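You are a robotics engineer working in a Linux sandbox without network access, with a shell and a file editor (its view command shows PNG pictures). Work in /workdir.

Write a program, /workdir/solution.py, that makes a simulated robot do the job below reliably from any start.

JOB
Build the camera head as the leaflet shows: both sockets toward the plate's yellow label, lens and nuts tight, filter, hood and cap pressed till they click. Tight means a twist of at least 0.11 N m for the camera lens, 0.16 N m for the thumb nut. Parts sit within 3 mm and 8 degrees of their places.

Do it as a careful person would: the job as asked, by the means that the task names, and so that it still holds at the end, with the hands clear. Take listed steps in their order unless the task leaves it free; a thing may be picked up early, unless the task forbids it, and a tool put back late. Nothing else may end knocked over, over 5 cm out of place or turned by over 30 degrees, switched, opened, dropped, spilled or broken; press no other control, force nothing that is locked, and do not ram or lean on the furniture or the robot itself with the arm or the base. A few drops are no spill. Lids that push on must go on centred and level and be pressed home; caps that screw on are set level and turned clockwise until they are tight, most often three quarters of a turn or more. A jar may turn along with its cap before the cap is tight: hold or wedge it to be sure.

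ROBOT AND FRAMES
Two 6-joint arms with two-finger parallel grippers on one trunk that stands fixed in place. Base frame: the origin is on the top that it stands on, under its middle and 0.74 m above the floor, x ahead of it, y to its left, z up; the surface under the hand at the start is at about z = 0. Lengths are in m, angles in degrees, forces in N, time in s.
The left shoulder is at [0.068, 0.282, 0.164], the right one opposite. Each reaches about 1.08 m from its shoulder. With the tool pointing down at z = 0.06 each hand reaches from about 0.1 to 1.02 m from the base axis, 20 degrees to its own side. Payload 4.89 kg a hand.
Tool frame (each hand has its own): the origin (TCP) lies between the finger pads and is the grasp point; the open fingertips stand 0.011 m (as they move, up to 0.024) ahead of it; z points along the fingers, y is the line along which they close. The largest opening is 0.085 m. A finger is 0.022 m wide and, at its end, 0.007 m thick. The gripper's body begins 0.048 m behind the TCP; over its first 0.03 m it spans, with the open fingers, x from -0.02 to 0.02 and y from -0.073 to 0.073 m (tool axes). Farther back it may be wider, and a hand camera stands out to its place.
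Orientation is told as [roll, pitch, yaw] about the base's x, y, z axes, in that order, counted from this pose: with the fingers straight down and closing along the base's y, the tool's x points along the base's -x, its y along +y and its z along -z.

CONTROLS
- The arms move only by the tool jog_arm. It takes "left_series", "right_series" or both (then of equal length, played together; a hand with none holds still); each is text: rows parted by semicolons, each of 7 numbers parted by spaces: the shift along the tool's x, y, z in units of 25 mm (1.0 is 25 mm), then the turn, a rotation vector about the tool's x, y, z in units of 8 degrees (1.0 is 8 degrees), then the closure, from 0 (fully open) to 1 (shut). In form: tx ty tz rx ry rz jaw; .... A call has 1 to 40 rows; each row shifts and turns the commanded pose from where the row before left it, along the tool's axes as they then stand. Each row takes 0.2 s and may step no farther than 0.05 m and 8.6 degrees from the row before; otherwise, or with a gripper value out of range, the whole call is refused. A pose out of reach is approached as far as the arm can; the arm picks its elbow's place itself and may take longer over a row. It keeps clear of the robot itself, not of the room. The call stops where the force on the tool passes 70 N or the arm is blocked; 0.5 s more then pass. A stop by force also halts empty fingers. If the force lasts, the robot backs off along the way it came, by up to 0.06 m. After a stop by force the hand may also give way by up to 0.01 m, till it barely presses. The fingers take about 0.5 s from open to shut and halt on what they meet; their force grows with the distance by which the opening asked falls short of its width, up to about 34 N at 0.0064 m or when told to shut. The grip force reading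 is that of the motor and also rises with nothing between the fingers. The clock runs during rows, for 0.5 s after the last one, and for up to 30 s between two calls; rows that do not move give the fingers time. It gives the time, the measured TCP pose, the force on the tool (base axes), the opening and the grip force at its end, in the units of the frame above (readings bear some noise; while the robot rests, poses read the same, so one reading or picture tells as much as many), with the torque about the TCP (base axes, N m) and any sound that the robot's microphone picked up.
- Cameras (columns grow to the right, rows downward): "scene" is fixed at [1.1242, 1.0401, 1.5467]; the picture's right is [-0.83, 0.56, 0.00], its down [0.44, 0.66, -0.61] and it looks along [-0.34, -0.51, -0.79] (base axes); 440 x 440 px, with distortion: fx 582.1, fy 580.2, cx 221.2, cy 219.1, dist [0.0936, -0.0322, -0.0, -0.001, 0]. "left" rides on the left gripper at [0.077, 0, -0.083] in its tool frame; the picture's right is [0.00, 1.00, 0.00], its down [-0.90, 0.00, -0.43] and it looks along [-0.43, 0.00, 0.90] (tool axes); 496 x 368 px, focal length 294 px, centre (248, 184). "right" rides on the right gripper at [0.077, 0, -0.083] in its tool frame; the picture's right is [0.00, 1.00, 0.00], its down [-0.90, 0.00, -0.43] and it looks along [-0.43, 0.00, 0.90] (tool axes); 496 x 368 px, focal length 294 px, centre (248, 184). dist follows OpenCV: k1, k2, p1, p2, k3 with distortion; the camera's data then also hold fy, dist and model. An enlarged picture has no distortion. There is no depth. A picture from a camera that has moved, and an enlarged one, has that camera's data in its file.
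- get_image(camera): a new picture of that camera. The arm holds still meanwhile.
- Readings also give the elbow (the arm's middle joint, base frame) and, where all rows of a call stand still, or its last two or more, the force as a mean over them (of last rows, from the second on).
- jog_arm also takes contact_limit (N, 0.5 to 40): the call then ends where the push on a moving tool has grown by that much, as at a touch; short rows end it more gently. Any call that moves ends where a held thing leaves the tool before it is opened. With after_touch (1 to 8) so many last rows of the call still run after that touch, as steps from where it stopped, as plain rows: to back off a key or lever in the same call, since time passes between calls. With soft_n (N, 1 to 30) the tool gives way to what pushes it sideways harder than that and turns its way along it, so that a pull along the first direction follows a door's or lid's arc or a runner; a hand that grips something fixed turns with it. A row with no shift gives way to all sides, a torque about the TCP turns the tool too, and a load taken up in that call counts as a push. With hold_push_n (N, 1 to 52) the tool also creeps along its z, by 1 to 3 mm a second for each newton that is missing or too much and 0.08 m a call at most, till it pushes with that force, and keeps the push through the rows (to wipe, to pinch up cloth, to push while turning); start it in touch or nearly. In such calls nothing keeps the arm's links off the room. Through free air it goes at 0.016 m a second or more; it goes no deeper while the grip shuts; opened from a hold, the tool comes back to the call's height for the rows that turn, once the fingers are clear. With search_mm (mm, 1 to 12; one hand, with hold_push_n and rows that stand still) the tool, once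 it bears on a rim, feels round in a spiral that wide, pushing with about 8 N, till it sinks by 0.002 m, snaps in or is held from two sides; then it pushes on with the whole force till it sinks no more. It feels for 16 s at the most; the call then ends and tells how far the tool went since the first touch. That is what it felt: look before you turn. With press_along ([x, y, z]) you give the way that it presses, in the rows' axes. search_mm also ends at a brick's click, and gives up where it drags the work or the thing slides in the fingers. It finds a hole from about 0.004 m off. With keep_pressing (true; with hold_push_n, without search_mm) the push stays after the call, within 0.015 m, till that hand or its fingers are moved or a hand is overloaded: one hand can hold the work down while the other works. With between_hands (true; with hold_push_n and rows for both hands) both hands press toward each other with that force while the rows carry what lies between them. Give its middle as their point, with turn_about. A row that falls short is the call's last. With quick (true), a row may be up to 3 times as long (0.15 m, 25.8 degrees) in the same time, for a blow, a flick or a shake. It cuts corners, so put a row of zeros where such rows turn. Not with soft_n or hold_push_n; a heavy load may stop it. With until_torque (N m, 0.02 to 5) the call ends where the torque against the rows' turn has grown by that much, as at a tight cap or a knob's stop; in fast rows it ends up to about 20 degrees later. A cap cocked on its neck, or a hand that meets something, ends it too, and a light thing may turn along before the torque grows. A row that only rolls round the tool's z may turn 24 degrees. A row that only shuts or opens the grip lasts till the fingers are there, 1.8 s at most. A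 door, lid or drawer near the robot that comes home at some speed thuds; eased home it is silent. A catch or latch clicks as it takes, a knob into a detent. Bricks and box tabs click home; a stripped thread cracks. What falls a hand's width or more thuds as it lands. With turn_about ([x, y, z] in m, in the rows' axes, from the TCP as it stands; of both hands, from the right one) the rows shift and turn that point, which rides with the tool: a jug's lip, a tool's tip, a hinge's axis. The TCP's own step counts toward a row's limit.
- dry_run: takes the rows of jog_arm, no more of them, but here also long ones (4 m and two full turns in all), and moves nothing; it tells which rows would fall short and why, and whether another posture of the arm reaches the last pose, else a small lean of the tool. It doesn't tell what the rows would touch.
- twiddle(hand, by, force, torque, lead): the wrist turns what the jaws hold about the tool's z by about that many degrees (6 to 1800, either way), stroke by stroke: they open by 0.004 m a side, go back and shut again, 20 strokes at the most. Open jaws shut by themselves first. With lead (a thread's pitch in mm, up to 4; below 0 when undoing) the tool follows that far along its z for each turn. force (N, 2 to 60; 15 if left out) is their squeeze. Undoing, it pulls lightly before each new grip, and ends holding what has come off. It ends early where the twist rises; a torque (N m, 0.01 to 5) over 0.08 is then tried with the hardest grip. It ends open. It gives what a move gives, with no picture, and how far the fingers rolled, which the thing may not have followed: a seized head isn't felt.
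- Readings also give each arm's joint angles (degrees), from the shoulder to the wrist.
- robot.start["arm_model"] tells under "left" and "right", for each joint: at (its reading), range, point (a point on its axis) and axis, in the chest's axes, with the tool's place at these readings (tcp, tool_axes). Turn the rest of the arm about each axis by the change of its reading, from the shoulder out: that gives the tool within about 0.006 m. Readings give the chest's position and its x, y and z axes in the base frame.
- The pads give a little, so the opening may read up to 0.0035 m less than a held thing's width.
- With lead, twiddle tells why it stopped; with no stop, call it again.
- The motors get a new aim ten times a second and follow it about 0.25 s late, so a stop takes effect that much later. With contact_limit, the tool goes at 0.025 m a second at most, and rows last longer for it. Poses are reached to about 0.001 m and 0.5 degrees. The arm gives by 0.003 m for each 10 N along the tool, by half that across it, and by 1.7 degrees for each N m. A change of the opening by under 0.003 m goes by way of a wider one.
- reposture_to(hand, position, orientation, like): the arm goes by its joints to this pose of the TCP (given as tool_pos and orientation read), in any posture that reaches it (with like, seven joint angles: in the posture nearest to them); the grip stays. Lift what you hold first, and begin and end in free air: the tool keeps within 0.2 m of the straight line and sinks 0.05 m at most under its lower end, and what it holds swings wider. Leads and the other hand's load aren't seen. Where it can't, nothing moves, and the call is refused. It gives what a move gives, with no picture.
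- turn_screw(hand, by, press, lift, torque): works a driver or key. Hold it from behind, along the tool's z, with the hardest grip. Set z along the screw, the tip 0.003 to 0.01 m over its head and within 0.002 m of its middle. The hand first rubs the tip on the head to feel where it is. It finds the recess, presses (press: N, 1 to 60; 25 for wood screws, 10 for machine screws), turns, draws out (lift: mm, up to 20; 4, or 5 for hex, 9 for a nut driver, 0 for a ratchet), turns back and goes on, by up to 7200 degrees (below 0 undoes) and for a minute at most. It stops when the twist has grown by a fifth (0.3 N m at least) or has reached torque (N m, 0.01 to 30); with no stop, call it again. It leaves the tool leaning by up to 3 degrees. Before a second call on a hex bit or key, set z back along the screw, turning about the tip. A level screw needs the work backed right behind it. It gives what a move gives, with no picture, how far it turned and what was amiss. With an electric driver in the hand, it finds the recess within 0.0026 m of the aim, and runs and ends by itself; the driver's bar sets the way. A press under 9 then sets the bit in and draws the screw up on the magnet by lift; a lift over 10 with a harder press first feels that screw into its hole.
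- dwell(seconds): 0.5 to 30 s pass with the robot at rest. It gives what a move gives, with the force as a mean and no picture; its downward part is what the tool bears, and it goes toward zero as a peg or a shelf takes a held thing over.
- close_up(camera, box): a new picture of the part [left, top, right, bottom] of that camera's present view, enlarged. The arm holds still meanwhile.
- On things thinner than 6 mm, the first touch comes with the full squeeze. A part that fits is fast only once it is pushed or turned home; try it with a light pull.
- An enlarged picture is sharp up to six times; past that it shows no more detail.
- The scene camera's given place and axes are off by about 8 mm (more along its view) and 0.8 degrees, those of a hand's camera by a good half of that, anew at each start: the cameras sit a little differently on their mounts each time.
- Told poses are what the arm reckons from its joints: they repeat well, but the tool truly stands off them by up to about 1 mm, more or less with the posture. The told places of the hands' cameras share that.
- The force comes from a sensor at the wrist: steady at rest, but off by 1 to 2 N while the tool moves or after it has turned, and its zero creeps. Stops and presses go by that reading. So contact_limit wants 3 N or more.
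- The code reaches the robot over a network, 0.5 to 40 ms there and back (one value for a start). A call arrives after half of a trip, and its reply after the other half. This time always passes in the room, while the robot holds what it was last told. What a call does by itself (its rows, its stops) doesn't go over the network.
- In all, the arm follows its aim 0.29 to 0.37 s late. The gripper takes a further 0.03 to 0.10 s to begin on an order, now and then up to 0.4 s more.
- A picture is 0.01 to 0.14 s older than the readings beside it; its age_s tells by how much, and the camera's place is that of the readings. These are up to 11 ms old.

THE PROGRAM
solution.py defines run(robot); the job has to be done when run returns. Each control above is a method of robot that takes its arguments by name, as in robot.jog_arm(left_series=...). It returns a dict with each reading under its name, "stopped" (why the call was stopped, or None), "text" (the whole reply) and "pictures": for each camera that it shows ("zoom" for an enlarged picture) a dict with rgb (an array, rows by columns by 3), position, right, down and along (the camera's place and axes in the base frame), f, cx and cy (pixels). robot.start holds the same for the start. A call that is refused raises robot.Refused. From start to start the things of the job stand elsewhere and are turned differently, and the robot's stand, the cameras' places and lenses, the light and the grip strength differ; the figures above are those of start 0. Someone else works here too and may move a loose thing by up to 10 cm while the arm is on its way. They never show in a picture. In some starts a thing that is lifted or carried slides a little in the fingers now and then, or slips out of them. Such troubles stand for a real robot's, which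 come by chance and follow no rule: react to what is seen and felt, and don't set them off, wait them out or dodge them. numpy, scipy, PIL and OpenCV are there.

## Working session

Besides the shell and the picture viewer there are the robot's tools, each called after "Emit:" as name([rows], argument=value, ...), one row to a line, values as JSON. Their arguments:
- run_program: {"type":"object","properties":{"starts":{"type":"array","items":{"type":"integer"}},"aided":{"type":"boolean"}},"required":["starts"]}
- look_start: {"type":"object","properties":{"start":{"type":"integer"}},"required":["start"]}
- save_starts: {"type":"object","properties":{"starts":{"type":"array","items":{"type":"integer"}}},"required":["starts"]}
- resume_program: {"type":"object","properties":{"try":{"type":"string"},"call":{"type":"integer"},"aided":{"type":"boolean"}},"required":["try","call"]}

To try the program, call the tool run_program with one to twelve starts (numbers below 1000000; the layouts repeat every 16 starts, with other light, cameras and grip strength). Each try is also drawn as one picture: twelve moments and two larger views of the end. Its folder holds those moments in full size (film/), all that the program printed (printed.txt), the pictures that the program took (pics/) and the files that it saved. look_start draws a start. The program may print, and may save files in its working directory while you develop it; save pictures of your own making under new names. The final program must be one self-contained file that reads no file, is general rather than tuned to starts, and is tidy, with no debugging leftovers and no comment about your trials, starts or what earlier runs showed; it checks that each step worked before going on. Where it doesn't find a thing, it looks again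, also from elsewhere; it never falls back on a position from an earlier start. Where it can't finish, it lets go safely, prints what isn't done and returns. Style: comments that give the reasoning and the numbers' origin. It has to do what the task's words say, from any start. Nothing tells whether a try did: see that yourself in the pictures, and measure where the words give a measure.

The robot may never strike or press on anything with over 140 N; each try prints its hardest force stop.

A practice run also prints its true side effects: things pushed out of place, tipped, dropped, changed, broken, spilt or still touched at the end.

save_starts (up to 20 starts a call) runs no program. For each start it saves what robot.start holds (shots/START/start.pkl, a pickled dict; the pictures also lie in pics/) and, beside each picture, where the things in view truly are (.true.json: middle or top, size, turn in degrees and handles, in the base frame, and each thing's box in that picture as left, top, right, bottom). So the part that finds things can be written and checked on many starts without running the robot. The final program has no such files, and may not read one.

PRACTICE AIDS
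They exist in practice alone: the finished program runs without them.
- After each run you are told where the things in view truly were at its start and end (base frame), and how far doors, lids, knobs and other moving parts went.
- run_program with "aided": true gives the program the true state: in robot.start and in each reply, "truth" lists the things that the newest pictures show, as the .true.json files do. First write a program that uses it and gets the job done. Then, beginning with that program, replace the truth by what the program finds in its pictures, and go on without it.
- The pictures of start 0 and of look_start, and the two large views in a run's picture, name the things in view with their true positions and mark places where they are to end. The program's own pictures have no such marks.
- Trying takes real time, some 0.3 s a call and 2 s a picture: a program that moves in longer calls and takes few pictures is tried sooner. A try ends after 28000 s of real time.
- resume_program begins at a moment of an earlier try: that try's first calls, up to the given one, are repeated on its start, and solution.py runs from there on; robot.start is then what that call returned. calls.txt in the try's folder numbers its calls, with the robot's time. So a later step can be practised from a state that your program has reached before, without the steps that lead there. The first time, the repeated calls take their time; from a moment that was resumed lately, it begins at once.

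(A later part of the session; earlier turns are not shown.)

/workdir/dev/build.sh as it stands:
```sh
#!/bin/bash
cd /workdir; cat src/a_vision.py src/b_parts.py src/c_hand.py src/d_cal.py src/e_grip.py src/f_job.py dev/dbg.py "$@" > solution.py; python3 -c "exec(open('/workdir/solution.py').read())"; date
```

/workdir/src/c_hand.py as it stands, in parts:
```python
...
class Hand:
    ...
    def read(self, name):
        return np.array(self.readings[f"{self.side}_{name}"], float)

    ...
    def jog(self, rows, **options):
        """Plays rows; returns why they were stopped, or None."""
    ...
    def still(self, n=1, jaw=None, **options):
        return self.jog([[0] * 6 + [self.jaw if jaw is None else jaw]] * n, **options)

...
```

```bash
cd /workdir; sed -n '/fetch camera/,/SETBACK/p' runs/020_start0/log.txt | cut -c1-200 | head -24; echo ...; grep -h -E "watch|\] plate|SETB" runs/020_start0/log.txt | cut -c1-150; for s in 3 6 9; do echo == $s; grep -E "inspect|twi|press|SETB|lower " runs/020_start$s/log.txt | sed 's/{.*}//' | cut -c1-210; done
```

```text
[47 52.9] fetch camera <[414.9, -30.5, -0.0] r[-0.0, -0.0, 38.4]> yaw 128.40 clear 29.87
    (48 56.2) r jog p=[414.5, -30.5, 104.0] o=[0.2, -0.1, 128.1] F=[1.5, 1.5, 0.5] w=52.1  
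[49 56.2] sight <[415.1, -29.6, -0.0] r[-0.0, -0.0, 38.4]> 0.91
    (50 57.4) r jog p=[415.4, -29.9, 82.1] o=[0.1, -0.2, 128.6] F=[1.2, 1.7, 0.2] w=52.1  
    (51 60.1) r jog{'contact_limit': 5.0} p=[415.3, -29.6, 44.3] o=[0.1, -0.1, 128.6] F=[0.0, -0.3, 0.0] w=52.1  
    (52 62.1) r jog p=[415.2, -29.7, 44.5] o=[0.1, -0.1, 128.6] F=[-0.1, -0.9, 0.0] w=43.9  
[53 62.1] gripped <[414.5, -29.9, -0.2] r[-0.0, -0.0, 38.5]> 0.80
[53 62.1] insert camera <[512.0, 130.8, 14.0] r[0.0, 0.0, 0.9]> yaw 91.04 merit -3.22
    (54 65.7) r jog p=[512.7, 130.4, 195.5] o=[-0.1, -0.3, 91.0] F=[-0.5, -0.8, -1.6] w=43.9  
[55 65.7] watch <[511.1, 130.7, 0.0] r[-0.0, -0.0, 0.9]> 0.87
    (56 67.6) r jog p=[513.1, 130.4, 85.3] o=[0.0, -0.2, 91.1] F=[-0.3, -0.5, -1.6] w=43.9  
[57 67.6] hold camera same 0.71 [0.06, -0.5, -0.09, -0.06, -0.12, 0.02] moved 0.69 [0.07, -0.49, -0.13, -0.14, -0.22, 0.05]
    (58 69.2) r jog p=[513.3, 130.3, 72.1] o=[0.5, 0.0, 91.1] F=[3.9, -0.6, -0.3] w=43.9  
    (59 70.5) r jog{'contact_limit': 5.0} p=[513.8, 130.2, 70.0] o=[0.5, 0.0, 90.9] F=[4.3, 0.0, -2.8] w=43.9 stopped in row 4 (right hand): the force on the tool changed by as much as was asked; the 
[59 70.5] lower 25.44
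[60 70.5] hold camera same 0.73 [0.06, -0.03, -0.05, 0.02, -0.09, 0.0] moved 0.74 [-0.03, -0.02, -0.0, 0.03, -0.24, 0.02]
    (61 71.7) r jog p=[511.6, 130.1, 79.1] o=[0.2, -0.1, 91.1] F=[-0.1, 0.2, -1.5] w=43.9  
[62 71.7] hold camera same 0.70 [0.03, -0.01, -0.03, 0.02, -0.05, -0.0] moved 0.68 [0.04, -0.02, -0.05, 0.06, -0.06, -0.01]
    (63 73.0) r jog p=[512.8, 130.7, 72.7] o=[0.2, 0.0, 91.1] F=[2.0, -0.3, -2.1] w=43.9  
    (64 74.0) r jog{'contact_limit': 5.0} p=[513.1, 130.6, 71.1] o=[0.1, 0.2, 91.1] F=[3.0, 0.1, -2.0] w=43.9 stopped in row 3 (right hand): the force on the tool changed by as much as was asked; the 
[64 74.0] lower 26.62
[65 74.0] hold camera same 0.68 [0.01, -0.02, -0.0, 0.03, 0.06, 0.01] moved 0.69 [0.18, -0.05, -0.11, 0.13, 0.3, 0.02]
    (66 75.3) r jog p=[511.7, 131.0, 79.3] o=[-0.1, 0.2, 91.1] F=[0.1, 0.0, -1.3] w=43.9  
[67 75.3] hold camera same 0.67 [-0.02, 0.0, 0.02, 0.03, -0.01, 0.04] moved 0.67 [-0.07, -0.02, 0.05, 0.11, -0.05, 0.06]
...
[47 52.9] plate <[512.0, 130.8, -0.1] r[-0.0, -0.0, 0.9]> 0.91
[55 65.7] watch <[511.1, 130.7, 0.0] r[-0.0, -0.0, 0.9]> 0.87
[96 99.1] SETBACK the camera does not go onto its seat
[109 126.7] watch <[510.0, 131.6, 0.0] r[-0.0, -0.0, 1.6]> 0.83
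[125 145.1] plate <[511.0, 131.8, -0.1] r[-0.0, -0.0, 1.7]> 0.91
[134 158.0] watch <[510.1, 131.6, 0.0] r[-0.0, -0.0, 1.6]> 0.84
[148 278.3] plate <[510.4, 131.9, -0.0] r[-0.0, -0.0, -3.4]> 0.92
[157 292.0] watch <[509.6, 131.7, 0.0] r[-0.0, -0.0, -3.5]> 0.76
[165 301.4] plate <[510.5, 131.6, -0.0] r[-0.0, -0.0, -3.4]> 0.89
[169 308.8] plate <[510.5, 132.6, -0.0] r[-0.0, -0.0, -3.6]> 0.92
[177 319.3] watch <[509.3, 130.1, -0.0] r[-0.0, 0.0, -3.4]> 0.91
[186 332.4] plate <[510.6, 132.7, -0.1] r[0.0, -0.0, -3.6]> 0.91
[195 343.2] watch <[509.3, 130.0, -0.0] r[-0.0, 0.0, -3.4]> 0.86
[195 343.2] SETBACK the plate is not where it was
[208 370.9] watch <[509.3, 129.9, -0.0] r[-0.0, 0.0, -3.4]> 0.90
[208 370.9] SETBACK the plate is not where it was
== 3
[59 71.1] lower 13.75
[65 80.0] inspect camera [0.07, 0.2, -0.29] 0.41 0.97
[77 98.3] lower 61.16
    (83 174.2) r twi p=[489.6, 109.4, 110.9] o=[0.2, -1.0, -111.9] F=[6.7, 7.8, 13.3] w=53.0 fingers rolled: 890.0 T=[-1.11, 1.04, 0.07]
    (84 209.9) r twi p=[490.1, 109.9, 110.7] o=[-0.2, 0.5, 69.0] F=[1.0, 1.3, 2.5] w=52.3 fingers rolled: 230.0 | stopped: the twist at the wrist rose to the torque asked for T=[-0.21, 0.16, 0.02]
[88 214.2] inspect lens [0.06, 0.43, -0.07] -0.00 0.81
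[100 234.1] lower 98.03
[100 234.1] pressed 98.03 heard: snap
[105 238.8] inspect filter [-0.15, 0.67, 0.37] -0.00 0.89
[120 266.6] lower 24.11
[126 278.9] inspect laser [0.03, -0.25, 0.56] -0.00 0.52
[138 295.8] lower 22.74
[144 303.3] inspect laser [0.21, -0.1, 0.25] 0.00 0.54
[159 328.4] lower 122.46
[166 340.2] inspect spacer [0.12, 0.7, -0.51] -0.00 0.82
[178 358.1] lower 122.31
[185 371.5] inspect spacer [-0.52, 0.18, -0.28] 0.00 0.89
[197 389.6] lower 122.26
[204 401.4] inspect spacer [-0.26, 0.18, 0.72] -0.00 0.86
[219 425.4] lower 122.62
[226 434.6] inspect ring light [0.23, -0.42, -0.22] 0.14 0.76
[238 454.1] lower 122.48
[244 460.7] inspect diffuser [0.31, -0.07, -0.47] 0.26 0.69
[256 479.7] lower 129.53
    (262 553.9) l twi p=[498.7, 170.7, 151.2] o=[-0.6, -0.7, -166.1] F=[-6.8, 8.7, 0.8] w=37.1 fingers rolled: 890.0 T=[-1.15, -0.4, -0.34]
    (263 623.6) l twi p=[498.2, 171.1, 148.6] o=[-0.7, 0.2, -74.9] F=[-5.3, 7.5, 0.7] w=37.1 fingers rolled: 841.0 | stopped: the twist at the wrist rose to the torque asked for T=[-0.99, -0.3, -0.25]
[267 627.0] inspect nut [-0.22, 0.11, -0.44] 0.00 0.97
[279 647.1] lower 129.06
    (285 721.7) l twi p=[430.9, 85.1, 152.3] o=[0.0, 0.7, -178.1] F=[-6.7, 9.3, 1.8] w=37.4 fingers rolled: 890.0 T=[-1.27, -0.39, -0.36]
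    (286 790.7) l twi p=[429.6, 85.3, 148.5] o=[0.9, -0.1, -91.8] F=[-5.8, 7.6, 1.0] w=37.1 fingers rolled: 842.0 | stopped: the twist at the wrist rose to the torque asked for T=[-1.02, -0.34, -0.32]
[290 794.1] inspect nut [-0.1, -0.13, -0.27] -0.00 0.90
[302 813.1] lower 129.86
    (308 888.0) l twi p=[538.7, 69.5, 154.3] o=[-0.2, -0.5, -175.0] F=[-7.2, 8.9, 0.1] w=37.8 fingers rolled: 890.0 T=[-1.2, -0.46, -0.35]
    (309 960.9) l twi p=[538.5, 69.1, 151.1] o=[-0.5, 0.1, -107.5] F=[-6.7, 8.3, 0.0] w=37.4 fingers rolled: 841.0 | stopped: the twist at the wrist rose to the torque asked for T=[-1.12, -0.44, -0.3]
[313 964.3] inspect nut [-0.08, -0.28, -0.58] 0.00 0.93
[328 989.8] lower 109.28
[328 989.8] pressed 109.28 heard: snap
[333 994.5] inspect hood [-0.25, 0.65, -1.14] 0.00 0.61
[345 1010.9] lower 134.37
[346 1012.4] pressed 134.27 
[351 1019.6] press 12 [0.74, -0.11, 0.41] heard: snap
[355 1022.6] inspect cap [-0.1, 0.77, 1.06] -0.00 0.83
== 6
[63 81.5] lower 13.71
[69 89.4] inspect camera [-0.13, -0.11, -0.72] 0.07 0.84
[81 108.0] lower 61.10
    (87 180.9) r twi p=[529.9, 95.5, 110.6] o=[-0.2, -0.4, -115.3] F=[7.0, 6.7, 0.9] w=53.3 fingers rolled: 890.0 T=[-0.99, 1.1, -0.2]
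    (88 214.5) r twi p=[530.2, 95.0, 111.0] o=[0.3, 0.6, 8.9] F=[3.6, 3.2, 0.6] w=52.8 fingers rolled: 204.0 | stopped: the twist at the wrist rose to the torque asked for T=[-0.47, 0.58, -0.11]
[92 218.9] inspect lens [-0.02, 0.15, -0.12] 0.00 0.73
[104 237.3] lower 98.28
[104 237.3] pressed 98.28 heard: snap
[109 242.0] inspect filter [-0.08, 0.33, 0.43] -0.00 0.89
[124 269.5] lower 30.58
[129 274.0] lower 29.65
[137 286.6] inspect laser [0.07, -0.15, -0.63] -0.00 0.51
[144 295.7] SETBACK the laser slipped out of the fingers
[162 319.7] lower 23.92
[168 329.7] inspect laser [0.26, -0.2, -0.85] 0.00 0.60
[183 354.0] lower 122.94
[190 365.3] inspect spacer [0.7, 0.07, 0.02] 0.00 0.89
[197 377.8] SETBACK the spacer slipped out of the fingers
[213 399.4] lower 122.20
[220 411.2] inspect spacer [0.48, 0.53, -0.6] 0.00 0.85
[232 428.4] lower 122.32
[239 439.5] inspect spacer [0.34, -0.39, 1.07] -0.00 0.87
[254 463.9] lower 122.70
[261 473.4] inspect ring light [0.44, -0.3, -0.52] -0.10 0.85
[273 492.4] lower 122.98
[279 499.1] inspect diffuser [0.07, 0.36, -0.66] -0.14 0.81
[291 519.4] lower 128.98
    (297 591.6) l twi p=[580.3, 133.4, 153.7] o=[-0.2, -0.3, -167.6] F=[-0.3, 5.8, -3.2] w=37.2 fingers rolled: 890.0 T=[-0.94, -0.21, -0.04]
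    (298 659.0) l twi p=[580.3, 134.4, 152.3] o=[-0.1, 1.1, -74.2] F=[-0.9, 4.5, -2.5] w=36.4 fingers rolled: 847.0 | stopped: the twist at the wrist rose to the torque asked for T=[-0.71, -0.26, -0.02]
[302 662.2] inspect nut [-0.37, -0.33, -0.27] 0.00 0.99
[314 682.1] lower 129.11
    (320 753.9) l twi p=[471.4, 119.8, 153.7] o=[0.3, -0.8, -172.9] F=[0.1, 4.4, -4.2] w=37.2 fingers rolled: 890.0 T=[-0.74, -0.11, -0.05]
    (321 821.7) l twi p=[471.1, 120.5, 150.4] o=[-0.8, -0.6, -80.6] F=[0.4, 3.0, -2.5] w=36.4 fingers rolled: 847.0 | stopped: the twist at the wrist rose to the torque asked for T=[-0.51, -0.06, -0.05]
[325 825.5] inspect nut [-0.37, -0.76, -0.28] 0.00 1.00
[337 845.3] lower 128.24
    (343 916.8) l twi p=[537.1, 32.9, 153.2] o=[-0.5, -0.5, -178.5] F=[0.2, 5.4, -2.9] w=37.2 fingers rolled: 890.0 T=[-0.89, -0.11, -0.04]
    (344 983.5) l twi p=[537.3, 32.7, 151.8] o=[-0.2, 0.8, -84.8] F=[0.2, 3.9, -1.8] w=37.2 fingers rolled: 847.0 | stopped: the twist at the wrist rose to the torque asked for T=[-0.66, -0.13, -0.02]
[348 986.5] inspect nut [-0.23, -0.39, -0.59] -0.00 0.90
[363 1011.4] lower 109.13
[363 1011.4] pressed 109.13 heard: snap
[368 1015.5] inspect hood [-0.05, 0.06, -0.98] 0.00 0.66
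[376 1026.7] SETBACK the plate is not where it was
[393 1055.9] lower 134.68
[394 1057.5] pressed 133.68 heard: snap
[399 1061.7] inspect cap [-0.04, 0.08, 1.21] -0.00 0.86
== 9
[60 70.7] lower 14.12
[66 78.3] inspect camera [-0.02, -0.12, -0.49] 0.21 0.85
[78 98.9] lower 60.78
    (84 173.3) r twi p=[462.4, 76.5, 110.4] o=[-0.3, -0.2, -112.5] F=[-1.3, -5.6, 0.7] w=52.1 fingers rolled: 890.0 T=[1.06, -0.35, 0.01]
    (85 208.4) r twi p=[462.7, 76.7, 110.2] o=[-0.1, 0.4, 72.1] F=[-0.9, -1.1, -0.5] w=52.1 fingers rolled: 227.0 | stopped: the twist at the wrist rose to the torque asked for T=[0.21, -0.17, 0.0]
[89 211.9] inspect lens [-0.01, 0.01, 0.02] 0.00 0.84
[101 231.0] lower 98.17
[101 231.0] pressed 98.17 heard: snap
[106 235.4] inspect filter [-0.13, 0.13, 0.75] 0.00 0.83
[121 258.9] lower 23.96
[127 266.1] inspect laser [0.2, 0.01, -0.49] -0.00 0.50
[139 283.3] lower 23.78
[145 291.3] inspect laser [-0.21, 0.16, 0.41] 0.00 0.53
[160 315.1] lower 121.70
[167 327.0] inspect spacer [0.36, 0.3, -0.47] -0.00 0.90
[179 344.5] lower 122.79
[186 356.8] inspect spacer [-0.33, 0.14, -0.57] -0.00 0.81
[198 373.2] lower 122.60
[205 385.1] inspect spacer [0.41, -0.13, 0.36] -0.00 0.86
[220 408.9] lower 122.64
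[227 417.5] inspect ring light [0.7, 0.35, -0.03] -0.03 0.80
[239 436.3] lower 122.23
[245 442.3] inspect diffuser [0.6, 0.41, -0.12] 0.28 0.73
[257 461.9] lower 128.41
    (263 534.4) l twi p=[487.1, 135.2, 151.2] o=[0.3, -0.2, -170.6] F=[-6.9, -3.1, 6.5] w=37.0 fingers rolled: 890.0 T=[0.42, -0.97, 0.09]
    (264 603.1) l twi p=[487.5, 135.4, 148.8] o=[-0.5, -0.5, -80.1] F=[-5.6, -1.7, 5.9] w=37.0 fingers rolled: 844.0 | stopped: the twist at the wrist rose to the torque asked for T=[0.24, -0.79, 0.08]
[268 606.5] inspect nut [0.24, -0.14, -0.34] 0.00 0.96
[280 625.2] lower 129.53
    (286 698.4) l twi p=[398.4, 71.9, 153.7] o=[0.5, -0.6, 178.5] F=[-6.9, -3.7, 7.3] w=37.3 fingers rolled: 890.0 T=[0.52, -0.96, 0.07]
    (287 766.9) l twi p=[397.8, 72.7, 150.7] o=[-0.7, -0.5, -94.0] F=[-6.3, -3.2, 5.5] w=36.0 fingers rolled: 844.0 | stopped: the twist at the wrist rose to the torque asked for T=[0.44, -0.89, 0.05]
[291 770.7] inspect nut [0.02, -0.4, -0.07] -0.00 0.88
[303 790.4] lower 129.13
    (309 862.5) l twi p=[497.0, 27.5, 154.4] o=[0.1, 0.3, 178.8] F=[-6.6, -2.6, 7.6] w=36.0 fingers rolled: 890.0 T=[0.39, -0.92, 0.07]
    (310 930.3) l twi p=[497.0, 27.5, 152.3] o=[0.3, -0.4, -89.5] F=[-5.8, -3.0, 6.0] w=36.0 fingers rolled: 843.0 | stopped: the twist at the wrist rose to the torque asked for T=[0.45, -0.81, 0.06]
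[314 933.6] inspect nut [0.33, -0.11, -0.3] 0.00 0.94
[329 958.4] lower 108.93
[329 958.4] pressed 108.93 heard: snap
[334 962.6] inspect hood [-0.48, 0.5, -1.13] 0.00 0.63
[346 979.0] lower 134.54
[347 980.6] pressed 133.54 heard: snap
[352 984.8] inspect cap [-0.12, 0.29, 1.75] -0.00 0.86
```

```bash
cd /workdir && cat > dev/x7.py <<'EOF'

def run(robot):
    readings = dict(robot.start)
    h = Hand(robot, "right", readings)
    h.still(3); print("open", h.read("torque"), h.read("ft_force"))
    h.still(3, jaw=1); h.still(3); t0=h.read("torque"); print("shut", t0, h.read("ft_force"), h.opening)
    for k in range(10):
        h.jog([[0,0,0,0,0,0.7/8,1]]+[[0]*6+[1]]*2); print("cw", k, h.read("orientation")[2], (h.read("torque")-t0).round(3))
    h.still(3, jaw=.4); h.still(3); print("open", (h.read("torque")-t0).round(3))
    h.still(3, jaw=1)
    for k in range(10):
        h.jog([[0,0,0,0,0,-0.7/8,1]]+[[0]*6+[1]]*2); print("ccw", k, h.read("orientation")[2], (h.read("torque")-t0).round(3))
    h.still(3, jaw=.4); h.still(3); print("open", (h.read("torque")-t0).round(3))
EOF
dev/build.sh dev/x7.py
```

```text
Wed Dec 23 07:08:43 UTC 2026
```

Emit:
resume_program(try="runs/020_start3", call=84)

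```text
start 3: the program ran to its end; ended at 247 s after 28 calls; force stops 0; side effects: none; picture: runs/021_start3/film.png
truly, at the start (base frame, m): head plate middle [0.49, 0.109, 0.065], turned 114.0 degrees; inspection camera middle [0.465, -0.054, 0.024], turned 98.0 degrees; line laser middle [0.634, 0.258, 0.023], turned 88.0 degrees; line laser middle [0.652, 0.218, 0.023], turned 54.0 degrees; spacer tube middle [0.4, -0.225, 0.05], turned 90.0 degrees; spacer tube middle [0.4, -0.17, 0.05], turned 90.0 degrees; spacer tube middle [0.4, -0.115, 0.05], turned 90.0 degrees; ring light middle [0.471, 0.307, 0.009], turned 80.0 degrees; diffuser ring middle [0.473, 0.509, 0.005], turned 87.0 degrees; camera lens middle [0.508, -0.14, 0.023], turned 74.0 degrees; lens filter middle [0.527, -0.268, 0.008], turned 106.0 degrees; lens hood middle [0.597, -0.205, 0.016], turned 117.0 degrees; lens cap middle [0.557, -0.058, 0.006], turned 68.0 degrees; thumb nut middle [0.656, 0.362, 0.007], turned 104.0 degrees; thumb nut middle [0.594, 0.373, 0.007], turned 76.0 degrees; thumb nut middle [0.603, 0.514, 0.007], turned 68.0 degrees
truly, at the end (base frame, m): head plate middle [0.49, 0.109, 0.065], turned 112.0 degrees; inspection camera middle [0.496, 0.112, 0.038], turned 113.0 degrees; line laser middle [0.634, 0.258, 0.023], turned 88.0 degrees; line laser middle [0.652, 0.218, 0.023], turned 54.0 degrees; spacer tube middle [0.4, -0.225, 0.05], turned 90.0 degrees; spacer tube middle [0.4, -0.17, 0.05], turned 90.0 degrees; spacer tube middle [0.4, -0.115, 0.05], turned 90.0 degrees; ring light middle [0.471, 0.307, 0.009], turned 80.0 degrees; diffuser ring middle [0.473, 0.509, 0.005], turned 87.0 degrees; camera lens middle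 [0.49, 0.109, 0.081], turned -169.0 degrees; lens filter middle [0.527, -0.268, 0.008], turned 106.0 degrees; lens hood middle [0.597, -0.205, 0.016], turned 117.0 degrees; lens cap middle [0.557, -0.058, 0.006], turned 68.0 degrees; thumb nut middle [0.656, 0.362, 0.007], turned 104.0 degrees; thumb nut middle [0.594, 0.373, 0.007], turned 76.0 degrees; thumb nut middle [0.603, 0.514, 0.007], turned 68.0 degrees
open [-0.18  0.18  0.01] [1.1 1.2 2.7]
shut [-0.25  0.21  0.01] [1.2 1.5 2.6] 35.1
cw 0 68.5 [ 0.05 -0.02  0.01]
cw 1 67.5 [-0.02 -0.01  0.02]
cw 2 67.0 [-0.01 -0.07  0.03]
cw 3 66.6 [-0.04 -0.1   0.18]
cw 4 66.0 [ 0.02 -0.03  0.19]
cw 5 65.3 [0.08 0.   0.2 ]
cw 6 64.6 [0.09 0.05 0.19]
cw 7 63.9 [0.08 0.11 0.2 ]
cw 8 63.3 [-0.02  0.05  0.2 ]
cw 9 62.6 [-0.01  0.1   0.19]
open [-0.04  0.03  0.  ]
ccw 0 62.6 [ 0.02 -0.06 -0.01]
ccw 1 63.6 [ 0.    0.01 -0.02]
ccw 2 64.1 [ 0.06  0.01 -0.03]
ccw 3 64.4 [ 0.06  0.   -0.21]
ccw 4 65.1 [ 0.02  0.01 -0.19]
ccw 5 65.7 [ 0.08 -0.07 -0.21]
ccw 6 66.6 [ 0.08  0.   -0.21]
ccw 7 67.3 [ 0.09 -0.07 -0.19]
ccw 8 68.0 [-0.03 -0.08 -0.2 ]
ccw 9 68.7 [ 0.03 -0.07 -0.18]
open [ 0.04 -0.14 -0.01]
```

```bash
cd /workdir && for s in 3 6 9; do grep -E "watch" runs/020_start$s/log.txt | awk '{printf "%s ", $NF}'; echo; done; grep -B3 -A1 "SETBACK" runs/020_start6/log.txt | cut -c1-220; grep -h "hold" runs/020_start[369]/log.txt | awk '{print $4,$5,$6,$7}' | tr -d '[,' | awk '{k=$1; if($1=="ring"){v=$4}else{v=$3}; a[k]=a[k]" "v} END{for(k in a)print k,a[k]}'; grep -h -E "insert|fetch" runs/020_start[369]/log.txt | awk '{print $3,$4,$NF}' | awk '{k=$1" "$2; a[k]=a[k]" "$3} END{for(k in a)print k,a[k]}' | sort
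```

```text
0.78 0.79 0.80 0.68 0.65 0.72 0.77 0.76 0.50 0.26 0.27 0.28 0.28 0.62 0.65 
0.72 0.67 0.74 0.85 0.83 0.67 0.53 0.69 0.76 0.66 0.69 0.74 0.63 0.28 0.25 0.32 
0.94 0.98 0.96 0.77 0.66 0.96 0.96 0.94 0.66 0.67 0.64 0.55 0.57 1.00 1.00 
[143 293.8] gripped <[581.3, 233.4, 0.1] r[0.0, -0.0, 0.0]> 0.78
[143 293.8] insert laser <[479.7, 56.4, 14.0] r[0.0, 0.0, -42.7]> yaw -142.69 merit 8.37
    (144 295.7) l jog p=[580.9, 233.1, 183.7] o=[0.4, 0.0, -100.1] F=[-0.4, 0.2, 0.5] w=0.0 stopped in row 7 (left hand): the held thing left the tool; the commanded pose is now the measured one 
[144 295.7] SETBACK the laser slipped out of the fingers
    (145 299.4) l jog p=[540.6, 430.4, 398.5] o=[-0.1, 16.0, 0.0] F=[0.3, -2.3, -0.5] w=85.3  
--
[196 374.0] gripped <[399.7, -168.8, 8.0] r[-0.1, -0.1, 0.0]> 0.75
[196 374.0] insert spacer <[471.5, 118.0, 14.0] r[0.0, 0.0, 67.5]> yaw 117.49 merit 11.78
    (197 377.8) r jog p=[465.1, 91.1, 236.2] o=[0.4, 0.1, 111.5] F=[-1.4, -1.2, -1.1] w=0.0 heard: thud | stopped in row 16 (right hand): the held thing left the tool; the commanded pose is now the measured one 
[197 377.8] SETBACK the spacer slipped out of the fingers
    (198 382.4) r jog p=[539.1, -231.0, 399.8] o=[0.0, 16.0, -0.2] F=[1.5, 2.3, -0.2] w=85.3  
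--
[374 1023.2] insert cap <[529.5, 94.8, 132.0] r[0.0, 0.0, 47.4]> yaw 97.56 merit 10.62
    (375 1026.7) r jog p=[530.4, 94.9, 184.6] o=[-0.5, -0.1, 97.4] F=[-1.1, -1.6, -0.3] w=50.7  
[376 1026.7] watch <[528.1, 95.8, 0.0] r[-0.0, -0.0, -24.3]> 0.25
[376 1026.7] SETBACK the plate is not where it was
    (377 1030.0) r jog p=[594.0, -87.1, 42.3] o=[-0.5, -0.1, 97.3] F=[-1.8, -1.0, -0.6] w=50.7  
camera  0.90 0.91 0.77
spacer  0.75 0.78 0.73 0.67 0.32 0.91 0.75 0.59 0.87
cap  0.77 0.72 0.73
nut  0.90 0.94 0.93 0.97 0.97 0.96 0.97 0.99 0.99 1.00 0.96 0.96 0.90 0.94 0.93 0.94 0.24 0.97
diffuser  0.68 0.69 0.33
ring  0.69 0.80 0.72
lens  0.70 0.72 0.73 0.73 0.62 0.63
laser  0.79 0.82 0.21 0.69 0.79 0.70 0.78 0.79 0.77
hood  0.72 0.59 0.60
filter  0.88 0.70 0.78
fetch camera  21.07 27.77 23.07
fetch cap  48.67 45.55 42.62 86.20
fetch diffuser  79.01 57.08 59.82
fetch filter  36.72 56.70 41.30
fetch hood  92.14 56.08 39.10
fetch laser  18.18 70.43 25.85 42.32 24.14 14.29 27.43
fetch lens  27.03 40.14 15.56
fetch nut  26.34 60.61 128.97 53.27 36.28 104.83 19.14 82.61 228.04
fetch ring  46.75 32.41 41.24
fetch spacer  30.18 30.21 36.43 23.66 18.25 39.67 54.64 30.23 27.69 37.30
insert camera  7.10 5.61 -2.45
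insert cap  11.14 10.62 10.84 10.63
insert diffuser  11.79 11.89 11.77
insert filter  11.88 11.86 11.91
insert hood  11.85 11.86 11.86
insert laser  7.87 8.41 8.01 8.37 8.15 8.04 8.28
insert lens  -2.38 -1.36 -1.43
insert nut  -1.03 -1.71 -1.64 -1.07 -1.75 -2.20 -2.09 -1.02 -1.89
insert ring  11.72 11.99 11.94
insert spacer  11.99 11.75 12.00 12.00 11.78 11.89 12.00 12.00 11.78 12.00
```

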